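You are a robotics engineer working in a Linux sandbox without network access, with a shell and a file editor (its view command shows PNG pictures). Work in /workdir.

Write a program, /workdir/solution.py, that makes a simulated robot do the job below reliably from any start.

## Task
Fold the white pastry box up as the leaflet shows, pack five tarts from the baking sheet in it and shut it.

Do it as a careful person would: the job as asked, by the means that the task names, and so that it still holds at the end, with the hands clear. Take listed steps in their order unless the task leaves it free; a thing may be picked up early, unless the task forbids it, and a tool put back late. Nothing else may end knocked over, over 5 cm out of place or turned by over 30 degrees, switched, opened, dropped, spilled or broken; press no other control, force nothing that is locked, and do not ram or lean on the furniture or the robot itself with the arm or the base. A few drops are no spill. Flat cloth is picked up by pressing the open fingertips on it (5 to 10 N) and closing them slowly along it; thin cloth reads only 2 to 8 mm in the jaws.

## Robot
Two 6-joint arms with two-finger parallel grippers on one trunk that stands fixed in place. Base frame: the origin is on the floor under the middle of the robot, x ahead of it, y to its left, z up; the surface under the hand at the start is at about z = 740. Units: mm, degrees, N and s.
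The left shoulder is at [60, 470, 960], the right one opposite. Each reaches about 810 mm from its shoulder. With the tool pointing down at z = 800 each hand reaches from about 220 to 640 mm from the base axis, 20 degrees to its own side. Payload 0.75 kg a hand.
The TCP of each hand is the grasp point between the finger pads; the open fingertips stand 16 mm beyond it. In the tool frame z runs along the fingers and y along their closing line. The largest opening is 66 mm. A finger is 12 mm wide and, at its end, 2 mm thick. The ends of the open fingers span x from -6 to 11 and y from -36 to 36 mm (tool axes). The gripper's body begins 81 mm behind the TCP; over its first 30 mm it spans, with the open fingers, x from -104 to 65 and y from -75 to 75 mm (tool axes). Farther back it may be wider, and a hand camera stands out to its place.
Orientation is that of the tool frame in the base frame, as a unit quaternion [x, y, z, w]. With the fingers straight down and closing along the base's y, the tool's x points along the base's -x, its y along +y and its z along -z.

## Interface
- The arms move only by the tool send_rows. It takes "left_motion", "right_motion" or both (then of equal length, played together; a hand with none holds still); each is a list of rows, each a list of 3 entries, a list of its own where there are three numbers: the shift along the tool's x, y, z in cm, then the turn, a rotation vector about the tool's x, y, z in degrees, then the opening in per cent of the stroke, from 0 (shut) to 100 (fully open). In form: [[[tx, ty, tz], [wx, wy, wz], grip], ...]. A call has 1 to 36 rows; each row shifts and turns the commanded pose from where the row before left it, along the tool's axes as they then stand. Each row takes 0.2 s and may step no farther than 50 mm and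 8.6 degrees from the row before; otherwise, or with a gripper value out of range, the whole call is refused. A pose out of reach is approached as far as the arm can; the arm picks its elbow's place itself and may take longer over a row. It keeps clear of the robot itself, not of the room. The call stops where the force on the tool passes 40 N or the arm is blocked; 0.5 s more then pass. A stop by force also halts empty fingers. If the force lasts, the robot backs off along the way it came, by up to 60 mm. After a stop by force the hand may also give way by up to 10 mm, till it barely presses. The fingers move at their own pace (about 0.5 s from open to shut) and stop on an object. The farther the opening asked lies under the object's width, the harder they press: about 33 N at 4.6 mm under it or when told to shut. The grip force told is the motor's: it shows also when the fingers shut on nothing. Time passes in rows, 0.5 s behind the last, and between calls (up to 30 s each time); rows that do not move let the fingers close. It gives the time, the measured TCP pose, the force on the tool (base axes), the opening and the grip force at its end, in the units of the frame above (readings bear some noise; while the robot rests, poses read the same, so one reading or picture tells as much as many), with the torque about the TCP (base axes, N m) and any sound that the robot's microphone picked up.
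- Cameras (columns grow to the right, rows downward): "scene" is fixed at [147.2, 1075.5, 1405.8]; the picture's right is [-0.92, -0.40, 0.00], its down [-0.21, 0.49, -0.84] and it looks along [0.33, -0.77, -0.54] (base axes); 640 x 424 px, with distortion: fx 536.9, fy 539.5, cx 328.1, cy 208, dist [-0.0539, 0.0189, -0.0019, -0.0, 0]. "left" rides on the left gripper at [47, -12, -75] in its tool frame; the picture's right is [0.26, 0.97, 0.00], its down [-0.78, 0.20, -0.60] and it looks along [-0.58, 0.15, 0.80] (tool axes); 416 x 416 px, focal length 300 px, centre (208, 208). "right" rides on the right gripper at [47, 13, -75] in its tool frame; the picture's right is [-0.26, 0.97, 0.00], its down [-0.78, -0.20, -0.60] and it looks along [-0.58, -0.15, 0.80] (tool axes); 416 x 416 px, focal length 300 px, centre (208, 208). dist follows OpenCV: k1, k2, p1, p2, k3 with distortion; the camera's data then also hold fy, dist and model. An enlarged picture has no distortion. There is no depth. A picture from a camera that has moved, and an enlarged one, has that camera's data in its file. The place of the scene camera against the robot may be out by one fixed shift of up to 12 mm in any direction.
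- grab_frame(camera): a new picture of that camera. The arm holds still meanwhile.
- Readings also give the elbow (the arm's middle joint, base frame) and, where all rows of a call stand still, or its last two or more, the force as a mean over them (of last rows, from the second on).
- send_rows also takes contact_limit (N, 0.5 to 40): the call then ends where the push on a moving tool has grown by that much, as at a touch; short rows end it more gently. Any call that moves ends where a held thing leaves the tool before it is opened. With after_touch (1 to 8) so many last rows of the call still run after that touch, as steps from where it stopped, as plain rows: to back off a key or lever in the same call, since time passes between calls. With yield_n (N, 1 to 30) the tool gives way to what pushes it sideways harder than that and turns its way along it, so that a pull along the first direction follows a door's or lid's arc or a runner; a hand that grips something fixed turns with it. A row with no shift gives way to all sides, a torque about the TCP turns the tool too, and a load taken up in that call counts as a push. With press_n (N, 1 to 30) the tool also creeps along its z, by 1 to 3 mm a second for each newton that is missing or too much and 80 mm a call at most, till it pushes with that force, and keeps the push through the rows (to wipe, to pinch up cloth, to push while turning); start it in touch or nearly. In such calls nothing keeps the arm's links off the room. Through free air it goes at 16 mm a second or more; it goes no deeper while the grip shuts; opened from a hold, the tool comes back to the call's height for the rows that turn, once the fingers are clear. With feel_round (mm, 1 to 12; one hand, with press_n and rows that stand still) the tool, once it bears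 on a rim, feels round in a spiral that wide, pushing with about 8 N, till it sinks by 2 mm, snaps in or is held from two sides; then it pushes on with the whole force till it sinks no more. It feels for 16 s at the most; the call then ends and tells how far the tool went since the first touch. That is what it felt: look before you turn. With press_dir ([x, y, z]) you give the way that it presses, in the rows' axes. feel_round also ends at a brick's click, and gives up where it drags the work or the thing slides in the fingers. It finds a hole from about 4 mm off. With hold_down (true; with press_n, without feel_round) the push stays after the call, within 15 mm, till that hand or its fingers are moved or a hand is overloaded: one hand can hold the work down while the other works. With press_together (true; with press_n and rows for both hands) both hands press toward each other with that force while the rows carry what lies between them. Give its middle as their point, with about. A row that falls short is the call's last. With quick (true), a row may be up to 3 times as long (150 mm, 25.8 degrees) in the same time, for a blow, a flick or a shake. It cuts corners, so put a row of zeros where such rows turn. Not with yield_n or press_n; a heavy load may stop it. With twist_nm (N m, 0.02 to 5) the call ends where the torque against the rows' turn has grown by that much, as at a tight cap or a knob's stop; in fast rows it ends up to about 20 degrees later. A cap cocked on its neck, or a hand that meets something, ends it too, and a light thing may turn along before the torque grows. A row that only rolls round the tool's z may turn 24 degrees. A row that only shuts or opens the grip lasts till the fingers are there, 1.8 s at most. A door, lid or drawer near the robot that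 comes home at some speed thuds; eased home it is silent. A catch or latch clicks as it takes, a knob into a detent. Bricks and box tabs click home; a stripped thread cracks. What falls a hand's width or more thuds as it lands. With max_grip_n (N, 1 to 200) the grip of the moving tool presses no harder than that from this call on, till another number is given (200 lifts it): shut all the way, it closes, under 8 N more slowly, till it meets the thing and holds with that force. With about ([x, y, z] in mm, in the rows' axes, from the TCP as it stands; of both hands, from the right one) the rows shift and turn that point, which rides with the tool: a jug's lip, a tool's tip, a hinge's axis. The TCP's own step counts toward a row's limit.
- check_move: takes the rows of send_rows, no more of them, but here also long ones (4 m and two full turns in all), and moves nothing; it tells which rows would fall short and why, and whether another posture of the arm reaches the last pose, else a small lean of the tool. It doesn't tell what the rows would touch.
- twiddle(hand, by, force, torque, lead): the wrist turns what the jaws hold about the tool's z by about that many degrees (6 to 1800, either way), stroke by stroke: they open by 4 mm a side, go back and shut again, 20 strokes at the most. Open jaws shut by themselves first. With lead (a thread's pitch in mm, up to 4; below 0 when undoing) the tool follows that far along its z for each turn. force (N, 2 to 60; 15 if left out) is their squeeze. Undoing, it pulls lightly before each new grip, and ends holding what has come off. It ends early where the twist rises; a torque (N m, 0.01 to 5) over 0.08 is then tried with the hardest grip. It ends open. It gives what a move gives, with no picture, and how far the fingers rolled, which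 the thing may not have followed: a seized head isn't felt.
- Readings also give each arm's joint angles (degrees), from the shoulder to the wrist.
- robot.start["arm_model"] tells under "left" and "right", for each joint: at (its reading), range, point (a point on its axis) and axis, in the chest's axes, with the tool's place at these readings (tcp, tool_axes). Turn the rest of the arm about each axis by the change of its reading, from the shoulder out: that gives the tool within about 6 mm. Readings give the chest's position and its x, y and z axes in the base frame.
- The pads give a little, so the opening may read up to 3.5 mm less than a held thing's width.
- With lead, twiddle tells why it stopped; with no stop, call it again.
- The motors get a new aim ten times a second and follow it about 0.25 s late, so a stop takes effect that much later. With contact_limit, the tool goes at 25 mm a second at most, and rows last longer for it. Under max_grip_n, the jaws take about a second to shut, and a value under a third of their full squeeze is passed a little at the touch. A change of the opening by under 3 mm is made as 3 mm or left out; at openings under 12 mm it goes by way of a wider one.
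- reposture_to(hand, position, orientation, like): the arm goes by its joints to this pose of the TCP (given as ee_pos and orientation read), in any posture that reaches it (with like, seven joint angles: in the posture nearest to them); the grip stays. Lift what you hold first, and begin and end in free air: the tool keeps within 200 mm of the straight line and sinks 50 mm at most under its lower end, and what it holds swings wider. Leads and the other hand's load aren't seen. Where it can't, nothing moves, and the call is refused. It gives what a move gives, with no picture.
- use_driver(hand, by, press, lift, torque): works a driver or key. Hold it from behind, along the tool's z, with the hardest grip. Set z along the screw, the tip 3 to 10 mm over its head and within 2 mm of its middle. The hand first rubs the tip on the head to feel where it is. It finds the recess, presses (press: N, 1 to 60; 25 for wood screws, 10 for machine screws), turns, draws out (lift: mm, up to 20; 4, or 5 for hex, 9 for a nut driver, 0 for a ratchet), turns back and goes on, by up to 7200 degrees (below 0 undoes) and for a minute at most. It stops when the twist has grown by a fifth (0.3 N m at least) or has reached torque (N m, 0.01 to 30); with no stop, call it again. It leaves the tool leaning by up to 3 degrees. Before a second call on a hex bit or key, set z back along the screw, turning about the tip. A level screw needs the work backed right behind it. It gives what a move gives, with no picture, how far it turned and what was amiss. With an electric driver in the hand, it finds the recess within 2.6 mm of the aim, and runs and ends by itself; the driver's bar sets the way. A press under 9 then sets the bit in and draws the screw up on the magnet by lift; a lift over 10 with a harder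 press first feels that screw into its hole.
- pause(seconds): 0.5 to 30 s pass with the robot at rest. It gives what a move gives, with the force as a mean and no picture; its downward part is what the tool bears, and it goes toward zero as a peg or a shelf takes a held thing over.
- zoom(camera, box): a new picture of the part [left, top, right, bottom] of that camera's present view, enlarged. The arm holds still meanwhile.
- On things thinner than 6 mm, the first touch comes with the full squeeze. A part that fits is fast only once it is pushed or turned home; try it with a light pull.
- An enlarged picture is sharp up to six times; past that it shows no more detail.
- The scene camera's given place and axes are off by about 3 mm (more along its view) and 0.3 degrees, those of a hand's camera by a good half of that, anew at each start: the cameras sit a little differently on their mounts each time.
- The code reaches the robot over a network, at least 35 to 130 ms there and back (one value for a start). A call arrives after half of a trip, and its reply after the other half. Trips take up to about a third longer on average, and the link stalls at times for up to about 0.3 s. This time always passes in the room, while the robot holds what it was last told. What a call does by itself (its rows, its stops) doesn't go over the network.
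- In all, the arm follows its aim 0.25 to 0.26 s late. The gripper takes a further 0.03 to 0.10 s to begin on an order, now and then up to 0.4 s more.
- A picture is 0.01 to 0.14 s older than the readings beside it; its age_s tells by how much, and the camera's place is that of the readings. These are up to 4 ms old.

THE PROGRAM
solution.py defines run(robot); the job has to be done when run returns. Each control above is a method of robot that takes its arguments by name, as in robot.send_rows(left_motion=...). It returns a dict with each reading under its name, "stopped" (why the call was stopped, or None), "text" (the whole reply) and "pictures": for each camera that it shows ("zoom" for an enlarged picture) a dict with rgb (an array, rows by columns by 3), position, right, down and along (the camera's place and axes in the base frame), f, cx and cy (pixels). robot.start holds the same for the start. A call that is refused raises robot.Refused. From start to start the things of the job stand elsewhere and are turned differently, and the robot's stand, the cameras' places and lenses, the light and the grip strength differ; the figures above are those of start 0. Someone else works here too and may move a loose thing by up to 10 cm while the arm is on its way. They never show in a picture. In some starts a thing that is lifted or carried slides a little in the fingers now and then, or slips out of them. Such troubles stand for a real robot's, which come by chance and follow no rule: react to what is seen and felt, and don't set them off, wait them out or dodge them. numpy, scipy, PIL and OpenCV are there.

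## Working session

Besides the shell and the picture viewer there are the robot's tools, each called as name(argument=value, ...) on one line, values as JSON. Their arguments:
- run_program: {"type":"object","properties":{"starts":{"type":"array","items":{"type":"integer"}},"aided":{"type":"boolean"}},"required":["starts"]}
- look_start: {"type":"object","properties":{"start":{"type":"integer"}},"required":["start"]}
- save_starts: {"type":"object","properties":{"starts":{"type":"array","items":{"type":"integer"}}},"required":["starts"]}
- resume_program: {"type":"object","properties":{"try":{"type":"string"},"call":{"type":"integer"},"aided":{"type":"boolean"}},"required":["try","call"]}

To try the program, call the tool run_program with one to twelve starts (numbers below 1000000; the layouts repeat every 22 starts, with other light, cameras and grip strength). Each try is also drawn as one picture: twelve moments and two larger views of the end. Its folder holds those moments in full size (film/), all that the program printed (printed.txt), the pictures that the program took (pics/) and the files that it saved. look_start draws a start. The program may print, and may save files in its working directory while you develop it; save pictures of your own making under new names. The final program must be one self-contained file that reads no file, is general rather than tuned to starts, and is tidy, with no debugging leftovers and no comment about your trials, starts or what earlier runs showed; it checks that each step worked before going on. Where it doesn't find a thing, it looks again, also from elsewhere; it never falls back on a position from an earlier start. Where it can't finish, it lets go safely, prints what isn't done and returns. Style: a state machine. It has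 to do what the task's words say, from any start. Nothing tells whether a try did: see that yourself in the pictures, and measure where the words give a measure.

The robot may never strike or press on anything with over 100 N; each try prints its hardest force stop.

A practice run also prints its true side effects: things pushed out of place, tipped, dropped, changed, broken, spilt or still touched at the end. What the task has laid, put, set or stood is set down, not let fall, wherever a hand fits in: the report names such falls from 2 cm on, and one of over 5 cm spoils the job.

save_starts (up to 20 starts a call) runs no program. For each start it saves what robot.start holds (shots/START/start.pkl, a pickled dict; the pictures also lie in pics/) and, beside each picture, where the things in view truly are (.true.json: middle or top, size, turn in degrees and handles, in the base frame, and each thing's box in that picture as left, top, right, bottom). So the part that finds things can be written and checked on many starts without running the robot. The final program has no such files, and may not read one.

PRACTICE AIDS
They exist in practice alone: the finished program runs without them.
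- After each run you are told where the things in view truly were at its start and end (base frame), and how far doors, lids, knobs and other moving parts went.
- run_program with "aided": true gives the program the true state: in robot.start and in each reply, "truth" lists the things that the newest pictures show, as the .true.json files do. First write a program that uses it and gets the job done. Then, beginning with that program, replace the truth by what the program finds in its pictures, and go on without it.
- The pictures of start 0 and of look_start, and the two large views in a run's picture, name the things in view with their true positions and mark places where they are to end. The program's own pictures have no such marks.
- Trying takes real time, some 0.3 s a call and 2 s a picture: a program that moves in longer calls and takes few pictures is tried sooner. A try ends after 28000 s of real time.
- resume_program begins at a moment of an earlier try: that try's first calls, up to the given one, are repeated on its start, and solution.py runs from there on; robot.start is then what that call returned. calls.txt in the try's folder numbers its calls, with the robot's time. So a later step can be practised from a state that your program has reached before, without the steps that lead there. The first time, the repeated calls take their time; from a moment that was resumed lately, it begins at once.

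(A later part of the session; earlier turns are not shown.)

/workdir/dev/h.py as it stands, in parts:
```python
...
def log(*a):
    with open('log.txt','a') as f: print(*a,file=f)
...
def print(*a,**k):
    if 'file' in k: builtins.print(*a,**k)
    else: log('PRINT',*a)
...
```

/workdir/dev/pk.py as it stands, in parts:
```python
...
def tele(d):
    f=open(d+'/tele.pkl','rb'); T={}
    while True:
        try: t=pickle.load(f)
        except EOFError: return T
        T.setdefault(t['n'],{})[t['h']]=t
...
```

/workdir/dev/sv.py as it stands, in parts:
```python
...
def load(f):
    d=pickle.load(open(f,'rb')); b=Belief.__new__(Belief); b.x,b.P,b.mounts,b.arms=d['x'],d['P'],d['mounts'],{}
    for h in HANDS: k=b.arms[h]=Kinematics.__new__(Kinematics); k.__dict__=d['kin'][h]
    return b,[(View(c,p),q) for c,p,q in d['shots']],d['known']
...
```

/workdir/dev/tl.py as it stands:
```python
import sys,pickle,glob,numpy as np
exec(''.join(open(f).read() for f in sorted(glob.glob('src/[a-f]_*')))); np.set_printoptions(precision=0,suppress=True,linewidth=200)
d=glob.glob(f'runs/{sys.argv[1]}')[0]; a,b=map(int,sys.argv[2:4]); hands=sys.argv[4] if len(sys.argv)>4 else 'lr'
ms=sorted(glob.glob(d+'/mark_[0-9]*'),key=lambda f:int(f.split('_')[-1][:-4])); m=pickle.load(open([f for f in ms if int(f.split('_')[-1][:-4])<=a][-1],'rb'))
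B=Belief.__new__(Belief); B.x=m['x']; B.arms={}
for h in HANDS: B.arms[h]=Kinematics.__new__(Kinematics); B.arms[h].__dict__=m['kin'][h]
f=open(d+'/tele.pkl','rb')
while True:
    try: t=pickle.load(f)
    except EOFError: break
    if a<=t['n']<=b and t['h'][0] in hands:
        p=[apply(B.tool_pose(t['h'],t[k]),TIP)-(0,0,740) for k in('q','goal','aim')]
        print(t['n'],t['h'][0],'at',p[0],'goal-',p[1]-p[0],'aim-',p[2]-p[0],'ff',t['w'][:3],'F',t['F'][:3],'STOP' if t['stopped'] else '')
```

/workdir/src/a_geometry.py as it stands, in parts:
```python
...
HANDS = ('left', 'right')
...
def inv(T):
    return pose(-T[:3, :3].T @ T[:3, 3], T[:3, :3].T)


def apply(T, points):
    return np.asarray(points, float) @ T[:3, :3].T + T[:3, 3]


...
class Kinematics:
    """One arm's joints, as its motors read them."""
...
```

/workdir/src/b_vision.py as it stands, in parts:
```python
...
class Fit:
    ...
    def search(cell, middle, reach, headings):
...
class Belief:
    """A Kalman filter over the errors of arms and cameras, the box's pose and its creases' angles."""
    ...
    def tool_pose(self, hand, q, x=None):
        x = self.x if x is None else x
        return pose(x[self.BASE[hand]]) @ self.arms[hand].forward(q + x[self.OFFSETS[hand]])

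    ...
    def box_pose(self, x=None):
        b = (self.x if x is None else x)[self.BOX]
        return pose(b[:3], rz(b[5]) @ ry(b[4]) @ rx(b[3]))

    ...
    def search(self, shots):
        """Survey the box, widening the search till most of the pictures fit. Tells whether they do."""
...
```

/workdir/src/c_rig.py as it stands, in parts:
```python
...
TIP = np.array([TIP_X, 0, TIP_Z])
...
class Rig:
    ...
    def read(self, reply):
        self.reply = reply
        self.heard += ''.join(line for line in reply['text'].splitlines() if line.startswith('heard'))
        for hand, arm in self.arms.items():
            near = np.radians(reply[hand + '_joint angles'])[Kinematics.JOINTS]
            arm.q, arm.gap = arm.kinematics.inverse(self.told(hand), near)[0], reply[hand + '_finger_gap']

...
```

```bash
cd /workdir && cat dev/h.py
```

```text
# ---- dev harness
import pickle, time, os, glob, traceback
np.set_printoptions(precision=1,suppress=True,linewidth=220)
def log(*a):
    with open('log.txt','a') as f: print(*a,file=f)
class Counted:
    def __init__(s,r): s.r=r; s.n=0; s.start=r.start; s.Refused=r.Refused; s.truth=[]; s.known={}; G[0]=s
    def __getattr__(s,k):
        def f(**kw):
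            out=getattr(s.r,k)(**kw); s.n+=1
            if out.get('pictures') and 'truth' in out:
                s.truth=out['truth']; s.known.update({t['name']:t for t in s.truth})
            snd=[l for l in out.get('text','').split('\n') if not l.startswith(('left_','right_','clock','chest','taken','stops so far')) and 'allow a turn' not in l]
            if snd and k not in('zoom','grab_frame'): log('   >>',s.n,str(snd)[:230])
            return out
        return f
TN={'sideL':'left side','sideR':'right side','earFL':'left front ear','earFR':'right front ear','earBL':'left back ear','earBR':'right back ear','front':'front wall','top':'wall top','inner':'inner wall','back':'back wall','lid':'lid','flap':'lid flap','wingL':'left lid wing','wingR':'right lid wing'}
def tang(g,n): return g.robot.known.get('white pastry box '+TN[n],{}).get('now',0)
def tbox(g):
    t=g.robot.known.get('white pastry box'); return f"[{t['centre'][0]:.0f},{t['centre'][1]:.0f},{t['yaw']+90:.0f}"+(f",tilt{t['tilt']}]" if t['tilt'] else ']') if t else '[?]'
def tstr(g,names=TN): return tbox(g)+' '+' '.join(f'{n}={tang(g,n):.0f}' for n in names if abs(tang(g,n))>1.5)
def bstr(g):
    b=g.belief
    return f"box{b.x[b.BOX][[0,1,5]].round()}{tbox(g)} "+' '.join(f'{n}={tang(g,n):.0f}'+(f'(seen {b.angle(n):.0f}{"" if b.sure(n) else "?"})' if abs(b.angle(n)-tang(g,n))>3 or not b.sure(n) else '') for n in TN if max(abs(b.angle(n)),abs(tang(g,n)))>2.5)
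_survey=Belief.survey; NPIC=[0]; G=[None]
def overlay(b,shots,h=480):
    ims=[]
    for v,q in shots:
        k=h/v.size[1]; im=cv2.resize((255*(v.rgb/255)**.8).astype(np.uint8),None,fx=k,fy=k,interpolation=cv2.INTER_AREA); _,p,t,o,c=v.edges(b._seen_box(v,q,b.x),b.angles)
        for px in v.pixels(p): cv2.circle(im,tuple(int(a) for a in (px+.5)*k),1,(255,0,0),-1)
        ims.append(im[:h])
    return np.hstack(ims)[...,::-1]
def survey(s,shots):
    NPIC[0]+=1
    if len(shots)>1: pickle.dump(dict(x=s.x.copy(),P=s.P.copy(),mounts=s.mounts,kin={h:k.__dict__ for h,k in s.arms.items()},known=G[0].known,shots=[(v.camera,dict(rgb=v.rgb,position=v.told[:3,3],right=v.told[:3,0],down=v.told[:3,1],along=v.told[:3,2],f=v.focal[0],fy=v.focal[1],cx=v.centre[0]+.5,cy=v.centre[1]+.5),q) for v,q in shots]),open(f'survey{NPIC[0]:03d}.pkl','wb'))
    n=_survey(s,shots); cv2.imwrite(f'fit{NPIC[0]:03d}.jpg',overlay(s,shots))
    log(f'   survey {NPIC[0]}: {n} of {len(shots)} fit')
    return n
Belief.survey=survey
def mark(g,name):
    b=g.belief; r=g.robot
    pickle.dump(dict(clock=g.reply['clock'],n=r.n,known=r.known,x=b.x,P=b.P,mounts=b.mounts,kin={h:k.__dict__ for h,k in b.arms.items()},arms={h:{k:v for k,v in a.__dict__.items() if k!='kinematics'} for h,a in g.arms.items()},extra={k:v for k,v in g.__dict__.items() if k not in('robot','belief','arms','reply','scene')}),open(f'mark_{name}.pkl','wb'))
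    log(f'MARK {name} call {r.n} t={g.reply["clock"]:.0f}',bstr(g))
def restore(robot,run,name,cls=None):
    d=pickle.load(open(glob.glob(f'/workdir/runs/{run}*/mark_{name}.pkl')[0],'rb')); cls=cls or Job
    g=cls.__new__(cls); g.robot=Counted(robot); g.robot.n=d['n']; g.robot.known=d.get('known',{}); g.reply=robot.start; g.heard=''; b=g.belief=Belief.__new__(Belief)
    b.x,b.P,b.mounts,b.arms=d['x'],d['P'],d['mounts'],{}; g.arms={}
    for h in HANDS:
        k=b.arms[h]=Kinematics.__new__(Kinematics); k.__dict__=d['kin'][h]; g.arms[h]=Arm(k); g.arms[h].__dict__.update(d['arms'][h])
    g.__dict__.update(d['extra']); g.scene=View('scene',g.robot.grab_frame(camera='scene')['pictures']['scene'])
    return g
def which(robot,runs,name):
    """the mark among these runs whose hands stand where this resumed try begins"""
    best=(1e9,None)
    for f in sum([glob.glob(f'/workdir/runs/{r}*/mark_{name}.pkl') for r in runs.split()],[]):
        d=pickle.load(open(f,'rb')); best=min(best,(sum(np.abs(np.degrees(d['arms'][h]['q'])-np.array(robot.start[h+'_joint angles'])[Kinematics.JOINTS]).sum() for h in HANDS),f.split('/')[-2]))
    log('from',best[1],name,round(best[0],1)); return best[1]
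def shot(g,tag,pt=(0,0,30),w=170):
    v=g.close_up(apply(g.box,pt),w)[0]
    im=(255*(v.rgb/255)**.7).astype(np.uint8); NPIC[0]+=1; cv2.putText(im,f'{NPIC[0]} {tag}',(5,20),0,.6,(255,255,0),2)
    cv2.imwrite(f'snap{NPIC[0]:03d}.jpg',im[...,::-1])
LAST={}; SHOT=[True]
def probe(g,tag,**k):
    if SHOT[0]: shot(g,tag,**k)
    g.robot.grab_frame(camera='scene')
    Bi=inv(g.box); o=[]
    for h in HANDS:
        a=g.arms[h]
        if g.at(h)[2,3]<860 or np.abs(a.wrench).max()>0: o.append(f"{h[0]}:lag{apply(Bi@g.bound_for(h),(2,0,16))-apply(Bi@g.at(h),(2,0,16))} F{np.array(g.reply[h+'_wrist_force']).round()} g{a.gap:.0f}")
    ch=[n for n in TN if abs(tang(g,n)-LAST.get(n,0))>2.5]; LAST.update({n:tang(g,n) for n in ch})
    log(f'  {NPIC[0]}',tag,tbox(g),*[f'{n}={tang(g,n):.0f}' for n in ch],*o)
Hands.probe=probe
def step(g,name,f,*a,look=(),**k):
    try: f(*a,**k)
    except Trouble as e: log('TROUBLE',e); g.probe('trouble')
    g.inspect(*look); mark(g,name)
def guarded(f):
    def run(robot):
        try: f(robot)
        except Exception: log(traceback.format_exc()[-700:])
    return run
def keep(g,hand,name):
    v,q=g.view(hand); pickle.dump(dict(pic=dict(rgb=v.rgb,position=v.told[:3,3],right=v.told[:3,0],down=v.told[:3,1],along=v.told[:3,2],f=v.focal[0],cx=208,cy=208),camera=g.belief.camera_pose(v,q),truth=g.robot.truth,gap=g.arms[hand].gap,hand=hand),open(f'keep_{name}.pkl','wb'))
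_read=Rig.read
def read(g,reply):
    _read(g,reply)
    with open('tele.pkl','ab') as f:
        for h,a in g.arms.items(): pickle.dump(dict(n=G[0].n,h=h,q=a.q,goal=a.goal,aim=a.kinematics.inverse(a.aim,a.q)[0],w=a.wrench,F=np.r_[reply[h+'_wrist_force'],reply[h+'_ft_torque']],J=a.kinematics.jacobian(a.q)[1],stopped=reply['stopped']),f)
Rig.read=read

_enter=Job.enter; STOP=[None]
class Halt(Exception): pass
def others(g):
    t=g.robot.known.get('baking sheet'); return f"sheet{t['centre'][:2]},{t['yaw']}" if t else ''
def enter(g,state):
    if state==STOP[0]: raise Halt()
    if G[0].n!=LAST.get('n'): mark(g,str(G[0].n))
    LAST['n']=G[0].n; log('STATE',state,G[0].n,others(g) if state in('clear','place','pack','put_back') else '')
    return _enter(g,state)
Job.enter=enter
import builtins
def print(*a,**k):
    if 'file' in k: builtins.print(*a,**k)
    else: log('PRINT',*a)
def ttarts(g):
    t=g.robot.known['white pastry box']; B=inv(pose(t['centre'],rz(t['yaw']+90)))
    return [(*apply(B,x['centre']).round().astype(int).tolist(),)+((x['tilt'],) if x.get('tilt') else ()) for x in g.robot.truth if x['name']=='tart' and np.linalg.norm(apply(B,x['centre']))<120]
_shut=Job.shut_lid
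def shut_lid(g): log('TARTS',LAST.get('tarts')); _shut(g)
Job.shut_lid=shut_lid
_ld=Packer.look_down
def look_down(g,*a):
    s=_ld(g,*a); NPIC[0]+=1; cv2.imwrite(f'snap{NPIC[0]:03d}.jpg',s[0].rgb[...,::-1])
    if 'white pastry box' in g.robot.known: LAST['tarts']=ttarts(g)
    log(f'  {NPIC[0]} look_down',np.round(a[0]),LAST.get('tarts') or ''); return s
Packer.look_down=look_down
@guarded
def run(robot):
    if robot.start['clock']<1: g=Job(Counted(robot))
    else:
        best=(1e9,)
        for f in sorted(glob.glob('/workdir/runs/*/mark_[0-9]*.pkl'))[-2500:]:
            d=pickle.load(open(f,'rb'))
            best=min(best,(abs(d.get('clock',0)-robot.start['clock'])*.01+sum(np.abs(np.degrees(d['arms'][h]['q'])-np.array(robot.start[h+'_joint angles'])[Kinematics.JOINTS]).sum() for h in HANDS),f))
        log('from',best); g=restore(robot,best[1].split('/')[-2],best[1].split('mark_')[1][:-4]); HOOK[0](g)
    try: g.run(); log('END',g.reply['clock'],bstr(g),others(g))
    except Halt: mark(g,str(G[0].n)); log('HALT')
HOOK=[lambda g:None]
```

```bash
cd /workdir && awk '/STATE roll/{f=1} f' runs/067_start23/log.txt | cut -c1-220 | head -70; ls runs/067_start23 | head -30
```

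```text
STATE roll 228 
   >> 250 ['stopped in row 1 (left hand): the held thing left the tool; the commanded pose is now the measured one']
PRINT While pushing the tabs home: a move was stopped: stopped in row 1 (left hand): the held thing left the tool; the commanded pose is now the measured one
   >> 263 ['stopped in row 1 (left hand): the held thing left the tool; the commanded pose is now the measured one']
PRINT While pushing the tabs home: a move was stopped: stopped in row 1 (left hand): the held thing left the tool; the commanded pose is now the measured one
PRINT While rolling the inner wall into its slots: the tabs did not click
MARK 285 call 285 t=488 box[437.  17.  -0.][436,19,0] sideL=91 sideR=89 earFL=89 earFR=89 earBL=89 earBR=89 front=45(seen 70?) top=13(seen 70?) inner=1(seen 70?)
STATE roll 285 
   survey 42: 3 of 3 fit
   survey 43: 6 of 6 fit
   >> 312 ['stopped in row 4 (left hand): the force on the tool passed its limit at 44 N (the readings are from after the stop); the commanded pose is now the measured one']
PRINT While rolling the inner wall into its slots: a move was stopped: stopped in row 4 (left hand): the force on the tool passed its limit at 44 N (the readings are from after the stop); the commanded pose is now the me
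MARK 312 call 312 t=541 box[433.   9.  -0.][431,10,0] sideL=91 sideR=90 earFL=89 earFR=88 earBL=88 earBR=88 front=52(seen 70?) top=54(seen 70?) inner=60(seen 70?)
STATE roll 312 
   survey 44: 3 of 3 fit
   survey 45: 6 of 6 fit
   >> 339 ['stopped in row 4 (left hand): the force on the tool passed its limit at 44 N (the readings are from after the stop); the commanded pose is now the measured one']
PRINT While rolling the inner wall into its slots: a move was stopped: stopped in row 4 (left hand): the force on the tool passed its limit at 44 N (the readings are from after the stop); the commanded pose is now the me
MARK 339 call 339 t=593 box[436.   4.   0.][433,5,1] sideL=91 sideR=90 earFL=88 earFR=87 earBL=88 earBR=88 front=45(seen 70?) top=57(seen 70?) inner=56(seen 70?)
STATE roll 339 
   survey 46: 3 of 3 fit
   survey 47: 6 of 6 fit
PRINT While rolling the inner wall into its slots: the tabs did not click
MARK 414 call 414 t=715 box[437.  -2.   1.][434,0,1] sideL=91 sideR=91 earFL=88 earFR=87 earBL=88 earBR=88 front=41(seen 70?) top=57(seen 70?) inner=58(seen 70?)
STATE roll 414 
   survey 48: 0 of 3 fit
   survey 49: 3 of 3 fit
   survey 50: 6 of 6 fit
   survey 51: 3 of 3 fit
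   survey 52: 6 of 6 fit
MARK 446 call 446 t=759 box[437.  16.   0.][435,19,0] sideL=87(seen 91) sideR=88 earFL=73(seen 90) earFR=87(seen 90) earBL=88 earBR=88 front=13(seen 9) top=53(seen 70?) inner=48(seen 70?)
STATE roll 446 
   >> 453 ["left hand out of reach, approached as far as the arm can: row 1 (row 1: the arm would meet the robot's body; short by 12.0 mm and 0.0 degrees)"]
PRINT While rolling the inner wall into its slots: the tabs did not click
PRINT Not done: rolling the inner wall into its slots; folding the lid's wings; raising the back wall; folding the lid's flap; packing five tarts; shutting the lid; pushing the box off the baking sheet's place; putting t
END 877.9 box[437.  16.   0.][435,19,0] sideL=87(seen 91) sideR=88 earFL=73(seen 90) earFR=87(seen 90) earBL=88 earBR=88 front=13(seen 70?) top=53(seen 70?) inner=48(seen 70?) sheet[458.0, -298.0],89.0
calls.txt
film
film.png
fit001.jpg
fit002.jpg
fit003.jpg
fit004.jpg
fit005.jpg
fit006.jpg
fit007.jpg
fit008.jpg
fit009.jpg
fit010.jpg
fit011.jpg
fit020.jpg
fit022.jpg
fit024.jpg
fit026.jpg
fit028.jpg
fit032.jpg
fit036.jpg
fit037.jpg
fit041.jpg
fit042.jpg
fit043.jpg
fit044.jpg
fit045.jpg
fit046.jpg
fit047.jpg
fit048.jpg
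```

```bash
cd /workdir && for d in runs/067_start*; do echo "== $d"; awk '/STATE roll/{f=1} /STATE wings/{f=0} f' $d/log.txt | cut -c1-170 | grep -v survey | head -12; done
```

```text
== runs/067_start22
STATE roll 273 
   >> 296 ['heard: click, click']
MARK 305 call 305 t=506 box[442.  15.  -0.][441,19,0] sideL=90 sideR=90 earFL=90 earFR=90 earBL=90 earBR=88 front=89 top=81(seen 86) inner=98(seen 94)
STATE roll 305 
  49 seated [441,19,0] sideR=90 top=90 inner=89 r:lag[0.2 1.7 0.9] F[-5. -7. 26.] g0
MARK 314 call 314 t=522 box[442.  15.  -0.][441,19,0] sideL=90 sideR=90 earFL=90 earFR=90 earBL=90 earBR=88 front=89 top=90(seen 86) inner=89(seen 94)
STATE roll 314 
== runs/067_start23
STATE roll 228 
   >> 250 ['stopped in row 1 (left hand): the held thing left the tool; the commanded pose is now the measured one']
PRINT While pushing the tabs home: a move was stopped: stopped in row 1 (left hand): the held thing left the tool; the commanded pose is now the measured one
   >> 263 ['stopped in row 1 (left hand): the held thing left the tool; the commanded pose is now the measured one']
PRINT While pushing the tabs home: a move was stopped: stopped in row 1 (left hand): the held thing left the tool; the commanded pose is now the measured one
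PRINT While rolling the inner wall into its slots: the tabs did not click
MARK 285 call 285 t=488 box[437.  17.  -0.][436,19,0] sideL=91 sideR=89 earFL=89 earFR=89 earBL=89 earBR=89 front=45(seen 70?) top=13(seen 70?) inner=1(seen 70?)
STATE roll 285 
   >> 312 ['stopped in row 4 (left hand): the force on the tool passed its limit at 44 N (the readings are from after the stop); the commanded pose is now the measured on
PRINT While rolling the inner wall into its slots: a move was stopped: stopped in row 4 (left hand): the force on the tool passed its limit at 44 N (the readings are from
MARK 312 call 312 t=541 box[433.   9.  -0.][431,10,0] sideL=91 sideR=90 earFL=89 earFR=88 earBL=88 earBR=88 front=52(seen 70?) top=54(seen 70?) inner=60(seen 70?)
STATE roll 312 
== runs/067_start24
STATE roll 229 
   >> 262 ['heard: click, click']
MARK 271 call 271 t=467 box[441.   9.  -0.][445,9,0] sideL=90 sideR=90 earFL=90 earFR=88 earBL=86 earBR=87 front=89 top=82(seen 86) inner=97
STATE roll 271 
  41 seated [445,9,0] sideR=90 front=90 top=89 inner=90 r:lag[-2.3  1.7  0.5] F[ 3.  6. 27.] g0
MARK 280 call 280 t=482 box[441.   9.  -0.][445,9,0] sideL=90 sideR=90 earFL=90 earFR=88 earBL=86 earBR=87 front=90 top=89(seen 86) inner=90(seen 94)
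STATE roll 280 
== runs/067_start25
STATE roll 278 
   >> 303 ['heard: click, click']
MARK 312 call 312 t=516 box[434.  11.  -0.][437,12,0] sideL=90 sideR=90 earFL=90 earFR=89 earBL=87 earBR=88 front=89 top=82(seen 86) inner=97(seen 94)
STATE roll 312 
  52 seated [437,12,0] front=89 top=90 inner=89 r:lag[-0.5  1.7  2. ] F[ 7.  9. 26.] g0
MARK 321 call 321 t=532 box[434.  11.  -0.][437,12,0] sideL=90 sideR=90 earFL=90 earFR=89 earBL=87 earBR=88 front=89 top=90(seen 86) inner=89(seen 94)
STATE roll 321 
== runs/067_start26
STATE roll 280 
   >> 306 ['heard: click, click']
MARK 315 call 315 t=537 box[438.  14.   1.][439,14,1] sideL=90 sideR=91 earFL=90 earFR=90 earBL=88 earBR=88 front=89 top=82(seen 86) inner=97(seen 94)
STATE roll 315 
  49 seated [439,14,1] top=90 inner=90 r:lag[-1.  -1.5  0.6] F[ 8. 11. 24.] g0
MARK 326 call 326 t=555 box[438.  14.   1.][439,14,1] sideL=90 sideR=91 earFL=90 earFR=90 earBL=88 earBR=88 front=89 top=90(seen 86) inner=90(seen 94)
STATE roll 326 
== runs/067_start29
STATE roll 264 
   >> 290 ['heard: click, click']
MARK 299 call 299 t=495 box[440.  14.   0.][441,12,0] sideL=91 sideR=90 earFL=90 earFR=88 earBL=88 earBR=88 front=89 top=82(seen 86) inner=97(seen 94)
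STATE roll 299 
  49 seated [441,12,0] top=91 inner=88 r:lag[-1.   0.2  1.3] F[-2. -6. 26.] g0
MARK 308 call 308 t=510 box[440.  14.   0.][441,12,0] sideL=91 sideR=90 earFL=90 earFR=88 earBL=88 earBR=88 front=89 top=91(seen 86) inner=88(seen 94)
STATE roll 308 
== runs/067_start32
STATE roll 276 
   >> 299 ['stopped in row 1 (left hand): the held thing left the tool; the commanded pose is now the measured one']
PRINT While pushing the tabs home: a move was stopped: stopped in row 1 (left hand): the held thing left the tool; the commanded pose is now the measured one
   >> 304 ['heard: click, click']
MARK 315 call 315 t=513 box[433.  17.   0.][427,16,0] sideL=90 sideR=91 earFL=90 earFR=90 earBL=87 earBR=87 front=89 top=82(seen 86) inner=97(seen 94)
STATE roll 315 
  48 seated [427,16,0] sideL=90 top=89 inner=90 r:lag[-2.4  0.1 -0.8] F[ 1. -0. 27.] g0
MARK 324 call 324 t=529 box[433.  17.   0.][427,16,0] sideL=90 sideR=91 earFL=90 earFR=90 earBL=87 earBR=87 front=90 top=89(seen 86) inner=90(seen 94)
STATE roll 324 
== runs/067_start33
STATE roll 255 
   >> 305 ['heard: click, click']
MARK 314 call 314 t=534 box[439.  11.   0.][442,12,0] sideL=90 sideR=90 earFL=90 earFR=90 earBL=88 earBR=88 front=89 top=81(seen 86) inner=98(seen 94)
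STATE roll 314 
  46 seated [442,11,0] front=89 top=90 inner=89 r:lag[0.3 0.7 0.4] F[-2. -2. 25.] g0
MARK 325 call 325 t=552 box[439.  11.   0.][442,11,0] sideL=90 sideR=90 earFL=90 earFR=90 earBL=88 earBR=88 front=89 top=90(seen 86) inner=89(seen 94)
STATE roll 325 
== runs/067_start36
STATE roll 246 
   >> 270 ['heard: click, click']
MARK 279 call 279 t=474 box[437.  12.  -0.][433,12,0] sideL=90 sideR=90 earFL=90 earFR=90 earBL=86 earBR=88 front=89 top=81(seen 85) inner=98(seen 94)
STATE roll 279 
  46 seated [433,12,0] top=90 inner=89 r:lag[-0.8  1.   0.4] F[-3. -6. 23.] g0
MARK 288 call 288 t=489 box[437.  12.  -0.][433,12,0] sideL=90 sideR=90 earFL=90 earFR=90 earBL=86 earBR=88 front=89 top=90(seen 85) inner=89(seen 94)
STATE roll 288 
== runs/067_start37
STATE roll 257 
   >> 283 ['heard: click, click']
MARK 292 call 292 t=500 box[438.  13.   0.][437,15,0] sideL=90 sideR=90 earFL=90 earFR=90 earBL=88 earBR=88 front=89 top=81(seen 86) inner=98(seen 94)
STATE roll 292 
  47 seated [437,15,0] front=90 top=89 inner=90 r:lag[-1.4  0.9  0.4] F[ 6.  8. 26.] g0
MARK 303 call 303 t=518 box[438.  13.   0.][437,15,0] sideL=90 sideR=90 earFL=90 earFR=90 earBL=88 earBR=88 front=90 top=89(seen 86) inner=90(seen 94)
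STATE roll 303 
== runs/067_start40
STATE roll 275 
   >> 305 ['stopped in row 1 (left hand): the held thing left the tool; the commanded pose is now the measured one']
PRINT While pushing the tabs home: a move was stopped: stopped in row 1 (left hand): the held thing left the tool; the commanded pose is now the measured one
   >> 328 ['heard: click, click']
MARK 339 call 339 t=555 box[440.   7.  -0.][439,9,0] sideL=90 sideR=90 earFL=90 earFR=90 earBL=88 earBR=88 front=89 top=87 inner=92
STATE roll 339 
  51 seated [439,9,0] sideL=90 sideR=90 front=90 top=89 inner=90 r:lag[-2.   0.  -0.4] F[-0. -2. 25.] g0
MARK 350 call 350 t=574 box[440.   7.  -0.][439,9,0] sideL=90 sideR=90 earFL=90 earFR=90 earBL=88 earBR=88 front=90 top=89(seen 86) inner=90(seen 94)
STATE roll 350 
== runs/067_start41
STATE roll 238 
   >> 271 ['heard: click, click']
MARK 280 call 280 t=486 box[442.  14.  -0.][444,17,0] sideL=91 sideR=90 earFL=90 earFR=88 earBL=88 earBR=87 front=89 top=80(seen 86) inner=99(seen 94)
STATE roll 280 
  43 seated [444,17,0,tilt1] front=89 top=90 inner=89 r:lag[1.1 0.4 0.7] F[-6. -9. 25.] g0
MARK 291 call 291 t=504 box[442.  14.  -0.][444,17,0,tilt1] sideL=91 sideR=90 earFL=90 earFR=88 earBL=88 earBR=87 front=89 top=90(seen 86) inner=89(seen 94)
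STATE roll 291 
```

```bash
cd /workdir && python dev/tl.py 067_start23 228 262 l; echo; python dev/tl.py 067_start22 273 298 l; sed -n '228,290p' runs/067_start23/calls.txt | cut -c1-100 | head -40
```

```text
229 l at [301. 269. 212.] goal- [-2.  2.  2.] aim- [-3.  2.  8.] ff [0. 0. 0.] F [ 6. -6.  0.] 
230 l at [299. 271. 212.] goal- [-1.  0.  2.] aim- [-1.  1.  8.] ff [0. 0. 0.] F [ 5. -5. -1.] 
231 l at [299. 271. 212.] goal- [-1.  0.  2.] aim- [-1.  1.  8.] ff [0. 0. 0.] F [ 5. -5. -1.] 
232 l at [299. 271. 212.] goal- [-0.  0.  2.] aim- [-1.  1.  8.] ff [0. 0. 0.] F [ 5. -3. -1.] 
233 l at [299. 271. 212.] goal- [-0.  0.  2.] aim- [-1.  1.  8.] ff [0. 0. 0.] F [ 5. -4. -1.] 
234 l at [299. 271. 212.] goal- [-0.  0.  2.] aim- [-1.  1.  8.] ff [0. 0. 0.] F [ 5. -4. -2.] 
235 l at [299. 271. 212.] goal- [-0.  0.  2.] aim- [-1.  1.  8.] ff [0. 0. 0.] F [ 4. -4. -1.] 
236 l at [267.  43. 108.] goal- [3. 1. 1.] aim- [ 5. -5.  7.] ff [0. 0. 0.] F [-3.  8.  1.] 
237 l at [268.  42.  50.] goal- [ 2.  2. -1.] aim- [3. 0. 1.] ff [0. 0. 0.] F [ 1. -2.  3.] 
238 l at [341.  45.  75.] goal- [-6. -2. -1.] aim- [4. 2. 3.] ff [ 3. -0.  0.] F [-1. -3.  4.] 
239 l at [374.  46.  57.] goal- [-1. -3.  4.] aim- [ 4. -0.  3.] ff [ 1. -0. -6.] F [-6.  9.  6.] 
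240 l at [374.  46.  57.] goal- [-1. -3.  5.] aim- [ 4. -0.  4.] ff [ 1. -0. -6.] F [-6.  7.  6.] 
241 l at [378.  45.  53.] goal- [-1. -2. -0.] aim- [ 2. -4.  4.] ff [-0.  0. -2.] F [-7. 10.  5.] 
242 l at [379.  44.  41.] goal- [-1. -1.  0.] aim- [ 2. -3.  4.] ff [-0.  0. -2.] F [-8. 10.  5.] 
243 l at [377.  43.  32.] goal- [-2. -0. -2.] aim- [-4. -1. -2.] ff [-0.  0. -2.] F [0. 1. 9.] 
244 l at [376.  43.  27.] goal- [-3. -0. -3.] aim- [-5.  1. -5.] ff [-0.  0. -4.] F [ 3. -2.  9.] 
245 l at [371.  45.  17.] goal- [-0. -2.  3.] aim- [-4.  0. -1.] ff [-0.  0. -6.] F [ 2. -2.  5.] 
246 l at [368.  45.  15.] goal- [ 3. -2.  5.] aim- [-1. -0.  0.] ff [-0.  0. -6.] F [-1.  2.  8.] 
247 l at [366.  46.  13.] goal- [ 5. -3.  7.] aim- [ 1. -1.  3.] ff [-0.  0. -6.] F [-5.  5.  3.] 
248 l at [371.  43.  12.] goal- [-0.  1. -2.] aim- [ 3. -4.  5.] ff [0. 0. 0.] F [-8. 11.  4.] 
249 l at [371.  42.  12.] goal- [-1.  1. -2.] aim- [ 1. -1.  1.] ff [0. 0. 0.] F [-2.  1.  7.] 
250 l at [371.  42.  10.] goal- [-0.  1. -0.] aim- [-0.  1.  0.] ff [0. 0. 0.] F [ 2. -2.  2.] STOP
251 l at [371.  42.  10.] goal- [-0. -0.  0.] aim- [ 4. -6. 15.] ff [0. 0. 0.] F [ 2. -2.  0.] 
252 l at [370.  42.  10.] goal- [-0.  1. -0.] aim- [ 4. -3. 10.] ff [0. 0. 0.] F [-4.  7.  3.] 
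253 l at [371.  42.   9.] goal- [-0.  1.  1.] aim- [ 4. -2.  8.] ff [0. 0. 0.] F [-8. 10.  6.] 
254 l at [370.  44.   9.] goal- [ 0. -1.  1.] aim- [ 4. -3. 14.] ff [0. 0. 0.] F [-0.  0. -1.] 
255 l at [370.  44.   9.] goal- [ 1. -1.  1.] aim- [ 4. -4. 14.] ff [0. 0. 0.] F [-4.  5.  1.] 
256 l at [370.  44.   9.] goal- [ 1. -1.  1.] aim- [ 5. -4. 14.] ff [0. 0. 0.] F [-4.  5.  0.] 
257 l at [370.  45.   4.] goal- [ 0. -2.  4.] aim- [-10.  14. -23.] ff [ -0.   0. -23.] F [-6.  8. 16.] 
258 l at [370.  45.   3.] goal- [ 0. -2.  5.] aim- [-10.  13. -22.] ff [ -0.   0. -23.] F [-3.  5. 27.] 
259 l at [369.  46.   7.] goal- [ 1. -2.  3.] aim- [  9. -10.  29.] ff [0. 0. 0.] F [-0. -0. -7.] 
260 l at [370.  45.   8.] goal- [-0. -2.  1.] aim- [  8. -10.  27.] ff [0. 0. 0.] F [ 4. -5. -6.] 
261 l at [371.  44.  10.] goal- [-1. -1. -0.] aim- [ 7. -8. 26.] ff [0. 0. 0.] F [  9. -12.  -0.] 
262 l at [371.  46.   8.] goal- [-0. -3.  2.] aim- [ 4. -9. 24.] ff [0. 0. 0.] F [ 10. -14.  -5.] 

274 l at [299. 272. 212.] goal- [-1. -1.  2.] aim- [-1.  0.  8.] ff [0. 0. 0.] F [ 7. -6. -0.] 
275 l at [298. 272. 212.] goal- [ 0. -1.  2.] aim- [-0. -1.  8.] ff [0. 0. 0.] F [ 4. -4.  0.] 
276 l at [298. 273. 212.] goal- [ 0. -2.  2.] aim- [-0. -1.  8.] ff [0. 0. 0.] F [ 4. -4. -1.] 
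277 l at [298. 273. 212.] goal- [ 1. -2.  2.] aim- [ 0. -1.  8.] ff [0. 0. 0.] F [ 3. -3. -1.] 
278 l at [268.  46. 105.] goal- [-0. -2.  1.] aim- [ 2. -8.  8.] ff [0. 0. 0.] F [-3.  6.  1.] 
279 l at [268.  46.  45.] goal- [-0. -2.  2.] aim- [-0. -3.  4.] ff [0. 0. 0.] F [ 0. -2.  4.] 
280 l at [338.  48.  72.] goal- [-5. -4.  1.] aim- [ 5. -0.  6.] ff [ 3. -0.  0.] F [-0. -2.  3.] 
281 l at [370.  46.  57.] goal- [ 1. -3.  4.] aim- [ 6. -0.  4.] ff [ 1. -0. -6.] F [-6.  6.  5.] 
282 l at [370.  46.  57.] goal- [ 1. -3.  5.] aim- [ 6. -0.  4.] ff [ 1. -0. -6.] F [-5.  5.  5.] 
283 l at [376.  44.  51.] goal- [-0. -1.  2.] aim- [ 3. -3.  7.] ff [-0. -0. -2.] F [-7.  7.  5.] 
284 l at [377.  44.  41.] goal- [-0. -1. -0.] aim- [ 3. -4.  6.] ff [-0. -0. -1.] F [-9.  9.  5.] 
285 l at [375.  44.  32.] goal- [-2. -0. -2.] aim- [-2. -2.  0.] ff [-0. -0. -1.] F [ 2. -2.  8.] 
286 l at [372.  44.  25.] goal- [-1. -0. -1.] aim- [-2. -1. -0.] ff [-0. -0. -2.] F [ 0. -1.  8.] 
287 l at [371.  44.  21.] goal- [-2. -1. -1.] aim- [-3. -1. -0.] ff [-0. -0. -3.] F [ 3. -2.  8.] 
288 l at [368.  44.  18.] goal- [ 1. -0.  2.] aim- [-0. -1.  2.] ff [-0. -0. -3.] F [ 0. -0. 10.] 
289 l at [367.  45.  17.] goal- [ 2. -1.  3.] aim- [ 0. -2.  3.] ff [-0. -0. -3.] F [ 2. -1.  6.] 
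290 l at [368.  42.  11.] goal- [ 0.  2. -1.] aim- [ 3. -3.  6.] ff [0. 0. 0.] F [-7.  9.  5.] 
291 l at [368.  42.  10.] goal- [ 0.  2. -1.] aim- [ 5. -1.  5.] ff [0. 0. 0.] F [-6.  7.  7.] 
292 l at [367.  44.   8.] goal- [ 1. -0.  2.] aim- [ 5. -0. 10.] ff [0. 0. 0.] F [ 5. -8.  2.] 
293 l at [368.  45.   8.] goal- [ 1. -2.  2.] aim- [ 8. -5. 18.] ff [0. 0. 0.] F [ 0. -2. -2.] 
294 l at [370.  45.   9.] goal- [-1. -2.  0.] aim- [ 6. -5. 17.] ff [0. 0. 0.] F [ 4. -8. -2.] 
295 l at [370.  45.   9.] goal- [-1. -2.  0.] aim- [ 6. -5. 17.] ff [0. 0. 0.] F [ 4. -7. -2.] 
296 l at [370.  45.   8.] goal- [-2. -2. -0.] aim- [-10.  14. -27.] ff [ -0.  -0. -23.] F [-1.  1. 30.] 
297 l at [370.  45.   7.] goal- [-2. -2.  1.] aim- [-10.  14. -26.] ff [ -0.  -0. -23.] F [-0.  1. 30.] 
298 l at [372.  47.   9.] goal- [-3. -3.  1.] aim- [  8. -10.  26.] ff [0. 0. 0.] F [ 4. -7. -7.] 
228 395.1 s zoom
229 398.6 s send_rows
230 405.3 s send_rows
231 406.5 s send_rows
232 407.3 s send_rows
233 408.0 s send_rows
234 408.8 s send_rows
235 410.8 s send_rows
236 413.2 s send_rows
237 414.1 s send_rows
238 416.5 s send_rows
239 420.5 s send_rows
240 423.8 s send_rows
241 425.2 s send_rows
242 426.7 s send_rows
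243 428.1 s send_rows
244 429.1 s send_rows
245 430.3 s send_rows
246 432.0 s send_rows
247 433.9 s send_rows
248 435.8 s send_rows
249 436.7 s send_rows
250 437.8 s send_rows
251 438.7 s send_rows
252 439.5 s send_rows
253 440.3 s send_rows
254 441.0 s send_rows
255 443.0 s send_rows
256 444.2 s send_rows
257 446.5 s send_rows
258 448.0 s pause
259 450.2 s send_rows
260 451.2 s send_rows
261 452.4 s send_rows
262 453.2 s send_rows
263 454.3 s send_rows
264 455.3 s send_rows
265 456.1 s send_rows
266 456.8 s send_rows
267 457.6 s send_rows
```

View /workdir/runs/067_start23/fit043.jpg

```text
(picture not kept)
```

```bash
cd /workdir && cat > dev/tp.py <<'EOF'
import sys,pickle,glob,re,numpy as np
exec(''.join(open(f).read() for f in sorted(glob.glob('src/[a-f]_*')))); np.set_printoptions(precision=0,suppress=True,linewidth=200)
for d in sorted(sum([glob.glob(f'runs/{r}*') for r in sys.argv[1:]],[])):
    L=open(d+'/log.txt').read()
    m=re.search(r'STATE roll (\d+)',L)
    if not m: continue
    a=int(m.group(1)); marks=[int(x) for x in re.findall(r'MARK (\d+) call',L)]; b=min([x for x in marks if x>a]+[9999])
    clicks=[int(x) for x in re.findall(r'>> (\d+) .*click',L)]
    mk=pickle.load(open(f'{d}/mark_{a}.pkl','rb'))
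    B=Belief.__new__(Belief); B.x=mk['x']; B.arms={}
    for h in HANDS: B.arms[h]=Kinematics.__new__(Kinematics); B.arms[h].__dict__=mk['kin'][h]
    f=open(d+'/tele.pkl','rb'); T=[]
    while True:
        try: t=pickle.load(f)
        except EOFError: break
        if a<=t['n']<=b and t['h']=='left': T.append(t)
    out=[]; Bi=inv(B.box_pose())
    for p,t,n in zip(T,T[1:],T[2:]):
        if t['w'][2]<-20 and p['w'][2]>-20 or (t['stopped'] and '40' in t['stopped']):
            P=[apply(Bi@B.tool_pose('left',x['q']),TIP) for x in (p,t,n)]
            out.append(f"{t['n']}:w{P[0][2]:.1f}>{P[2][2]:.1f} u{P[0][0]:.0f}>{P[2][0]:.0f} F{n['F'][2]:.0f}"+('*' if t['n'] in clicks or t['n']+1 in clicks else ''))
    g=re.search(r'MARK %d call.*'%a,L).group(0)
    print(d[5:],re.findall(r'top=\d+',g),clicks[:1],' | '.join(out))
EOF
python dev/tp.py 064 065 067
```

```text
064_start0 ['top=17'] [] 252:w9.1>5.5 u-68>-66 F-6
064_start1 ['top=11'] [240] 240:w7.2>2.1 u-69>-69 F29*
064_start11 ['top=14'] [271] 251:w7.1>2.1 u-67>-67 F30 | 261:w11.7>2.3 u-66>-68 F32 | 271:w7.7>2.1 u-66>-66 F27*
064_start13 [] [304] 304:w6.0>-1.4 u-70>-70 F28*
064_start14 ['top=14'] [268] 268:w7.8>1.7 u-69>-69 F30*
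064_start15 [] [290] 280:w8.1>5.6 u-67>-67 F31 | 290:w7.5>0.5 u-69>-69 F30*
064_start16 [] [275] 275:w6.8>0.8 u-69>-69 F27*
064_start17 [] [] 
064_start19 ['top=15'] [268] 248:w6.8>0.6 u-68>-67 F28 | 258:w4.5>0.5 u-69>-68 F32 | 268:w9.2>0.7 u-67>-68 F28*
064_start4 [] [268] 258:w8.1>5.0 u-67>-66 F28 | 268:w6.0>-1.0 u-67>-67 F32*
064_start6 [] [285] 275:w7.6>3.3 u-66>-65 F31 | 285:w4.1>0.5 u-70>-70 F30*
064_start9 ['top=15'] [278] 278:w5.9>-0.3 u-70>-71 F29*
065_start0 ['top=12'] [294] 294:w7.9>2.0 u-68>-68 F29*
065_start10 [] [297] 277:w8.1>6.9 u-67>-67 F31 | 287:w6.7>1.5 u-69>-69 F33 | 297:w8.4>1.6 u-66>-68 F29*
065_start12 [] [277] 277:w5.8>0.6 u-68>-68 F27*
065_start13 ['top=8'] [323] 316:w6.8>1.8 u-69>-69 F25 | 323:w10.4>-1.2 u-66>-68 F27*
065_start16 ['top=3'] [336] 326:w7.6>5.9 u-69>-69 F27 | 336:w7.0>-0.9 u-69>-70 F28*
065_start17 ['top=3'] [282] 259:w7.1>5.2 u-69>-68 F29 | 267:w9.1>1.3 u-69>-69 F28 | 275:w10.0>1.3 u-66>-67 F28 | 282:w10.3>2.1 u-66>-67 F26*
065_start2 ['top=16'] [296] 296:w7.4>5.4 u-68>-68 F30*
065_start4 ['top=14'] [327] 327:w6.3>-0.7 u-68>-68 F26*
065_start5 ['top=13'] [282] 273:w8.8>1.2 u-66>-66 F23 | 282:w10.9>0.3 u-69>-69 F27*
065_start6 [] [319] 309:w6.0>-0.1 u-69>-68 F27 | 319:w9.9>0.3 u-68>-69 F27*
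065_start8 ['top=8'] [267] 258:w8.5>2.9 u-68>-68 F31 | 267:w7.0>2.7 u-69>-69 F33*
065_start9 ['top=12'] [312] 312:w6.6>1.0 u-70>-70 F28*
067_start22 [] [296] 296:w7.7>5.1 u-66>-66 F30*
067_start23 ['top=13'] [] 257:w7.5>1.4 u-68>-67 F27 | 271:w12.3>1.3 u-65>-66 F25 | 281:w6.6>1.4 u-67>-67 F25
067_start24 ['top=14'] [262] 252:w8.0>1.2 u-68>-68 F26 | 262:w7.6>1.0 u-65>-66 F26*
067_start25 ['top=14'] [303] 303:w7.0>3.4 u-69>-69 F28*
067_start26 [] [306] 306:w7.4>5.5 u-69>-69 F30*
067_start29 ['top=10'] [290] 290:w8.1>1.5 u-68>-68 F30*
067_start32 [] [304] 304:w8.7>5.4 u-68>-68 F27*
067_start33 ['top=14'] [305] 279:w7.2>5.8 u-68>-68 F30 | 289:w10.3>3.2 u-69>-69 F25 | 297:w9.0>1.1 u-67>-68 F26 | 305:w8.5>1.0 u-67>-69 F30*
067_start36 ['top=14'] [270] 270:w8.0>1.7 u-68>-68 F30*
067_start37 ['top=16'] [283] 283:w6.8>0.7 u-70>-70 F25*
067_start40 ['top=14'] [328] 300:w8.6>5.9 u-67>-67 F30 | 310:w7.4>0.4 u-68>-67 F25 | 320:w5.5>0.8 u-69>-69 F28 | 328:w9.9>1.6 u-66>-68 F28*
067_start41 ['top=15'] [271] 261:w7.2>6.5 u-68>-68 F30 | 271:w6.4>0.1 u-67>-66 F25*
```

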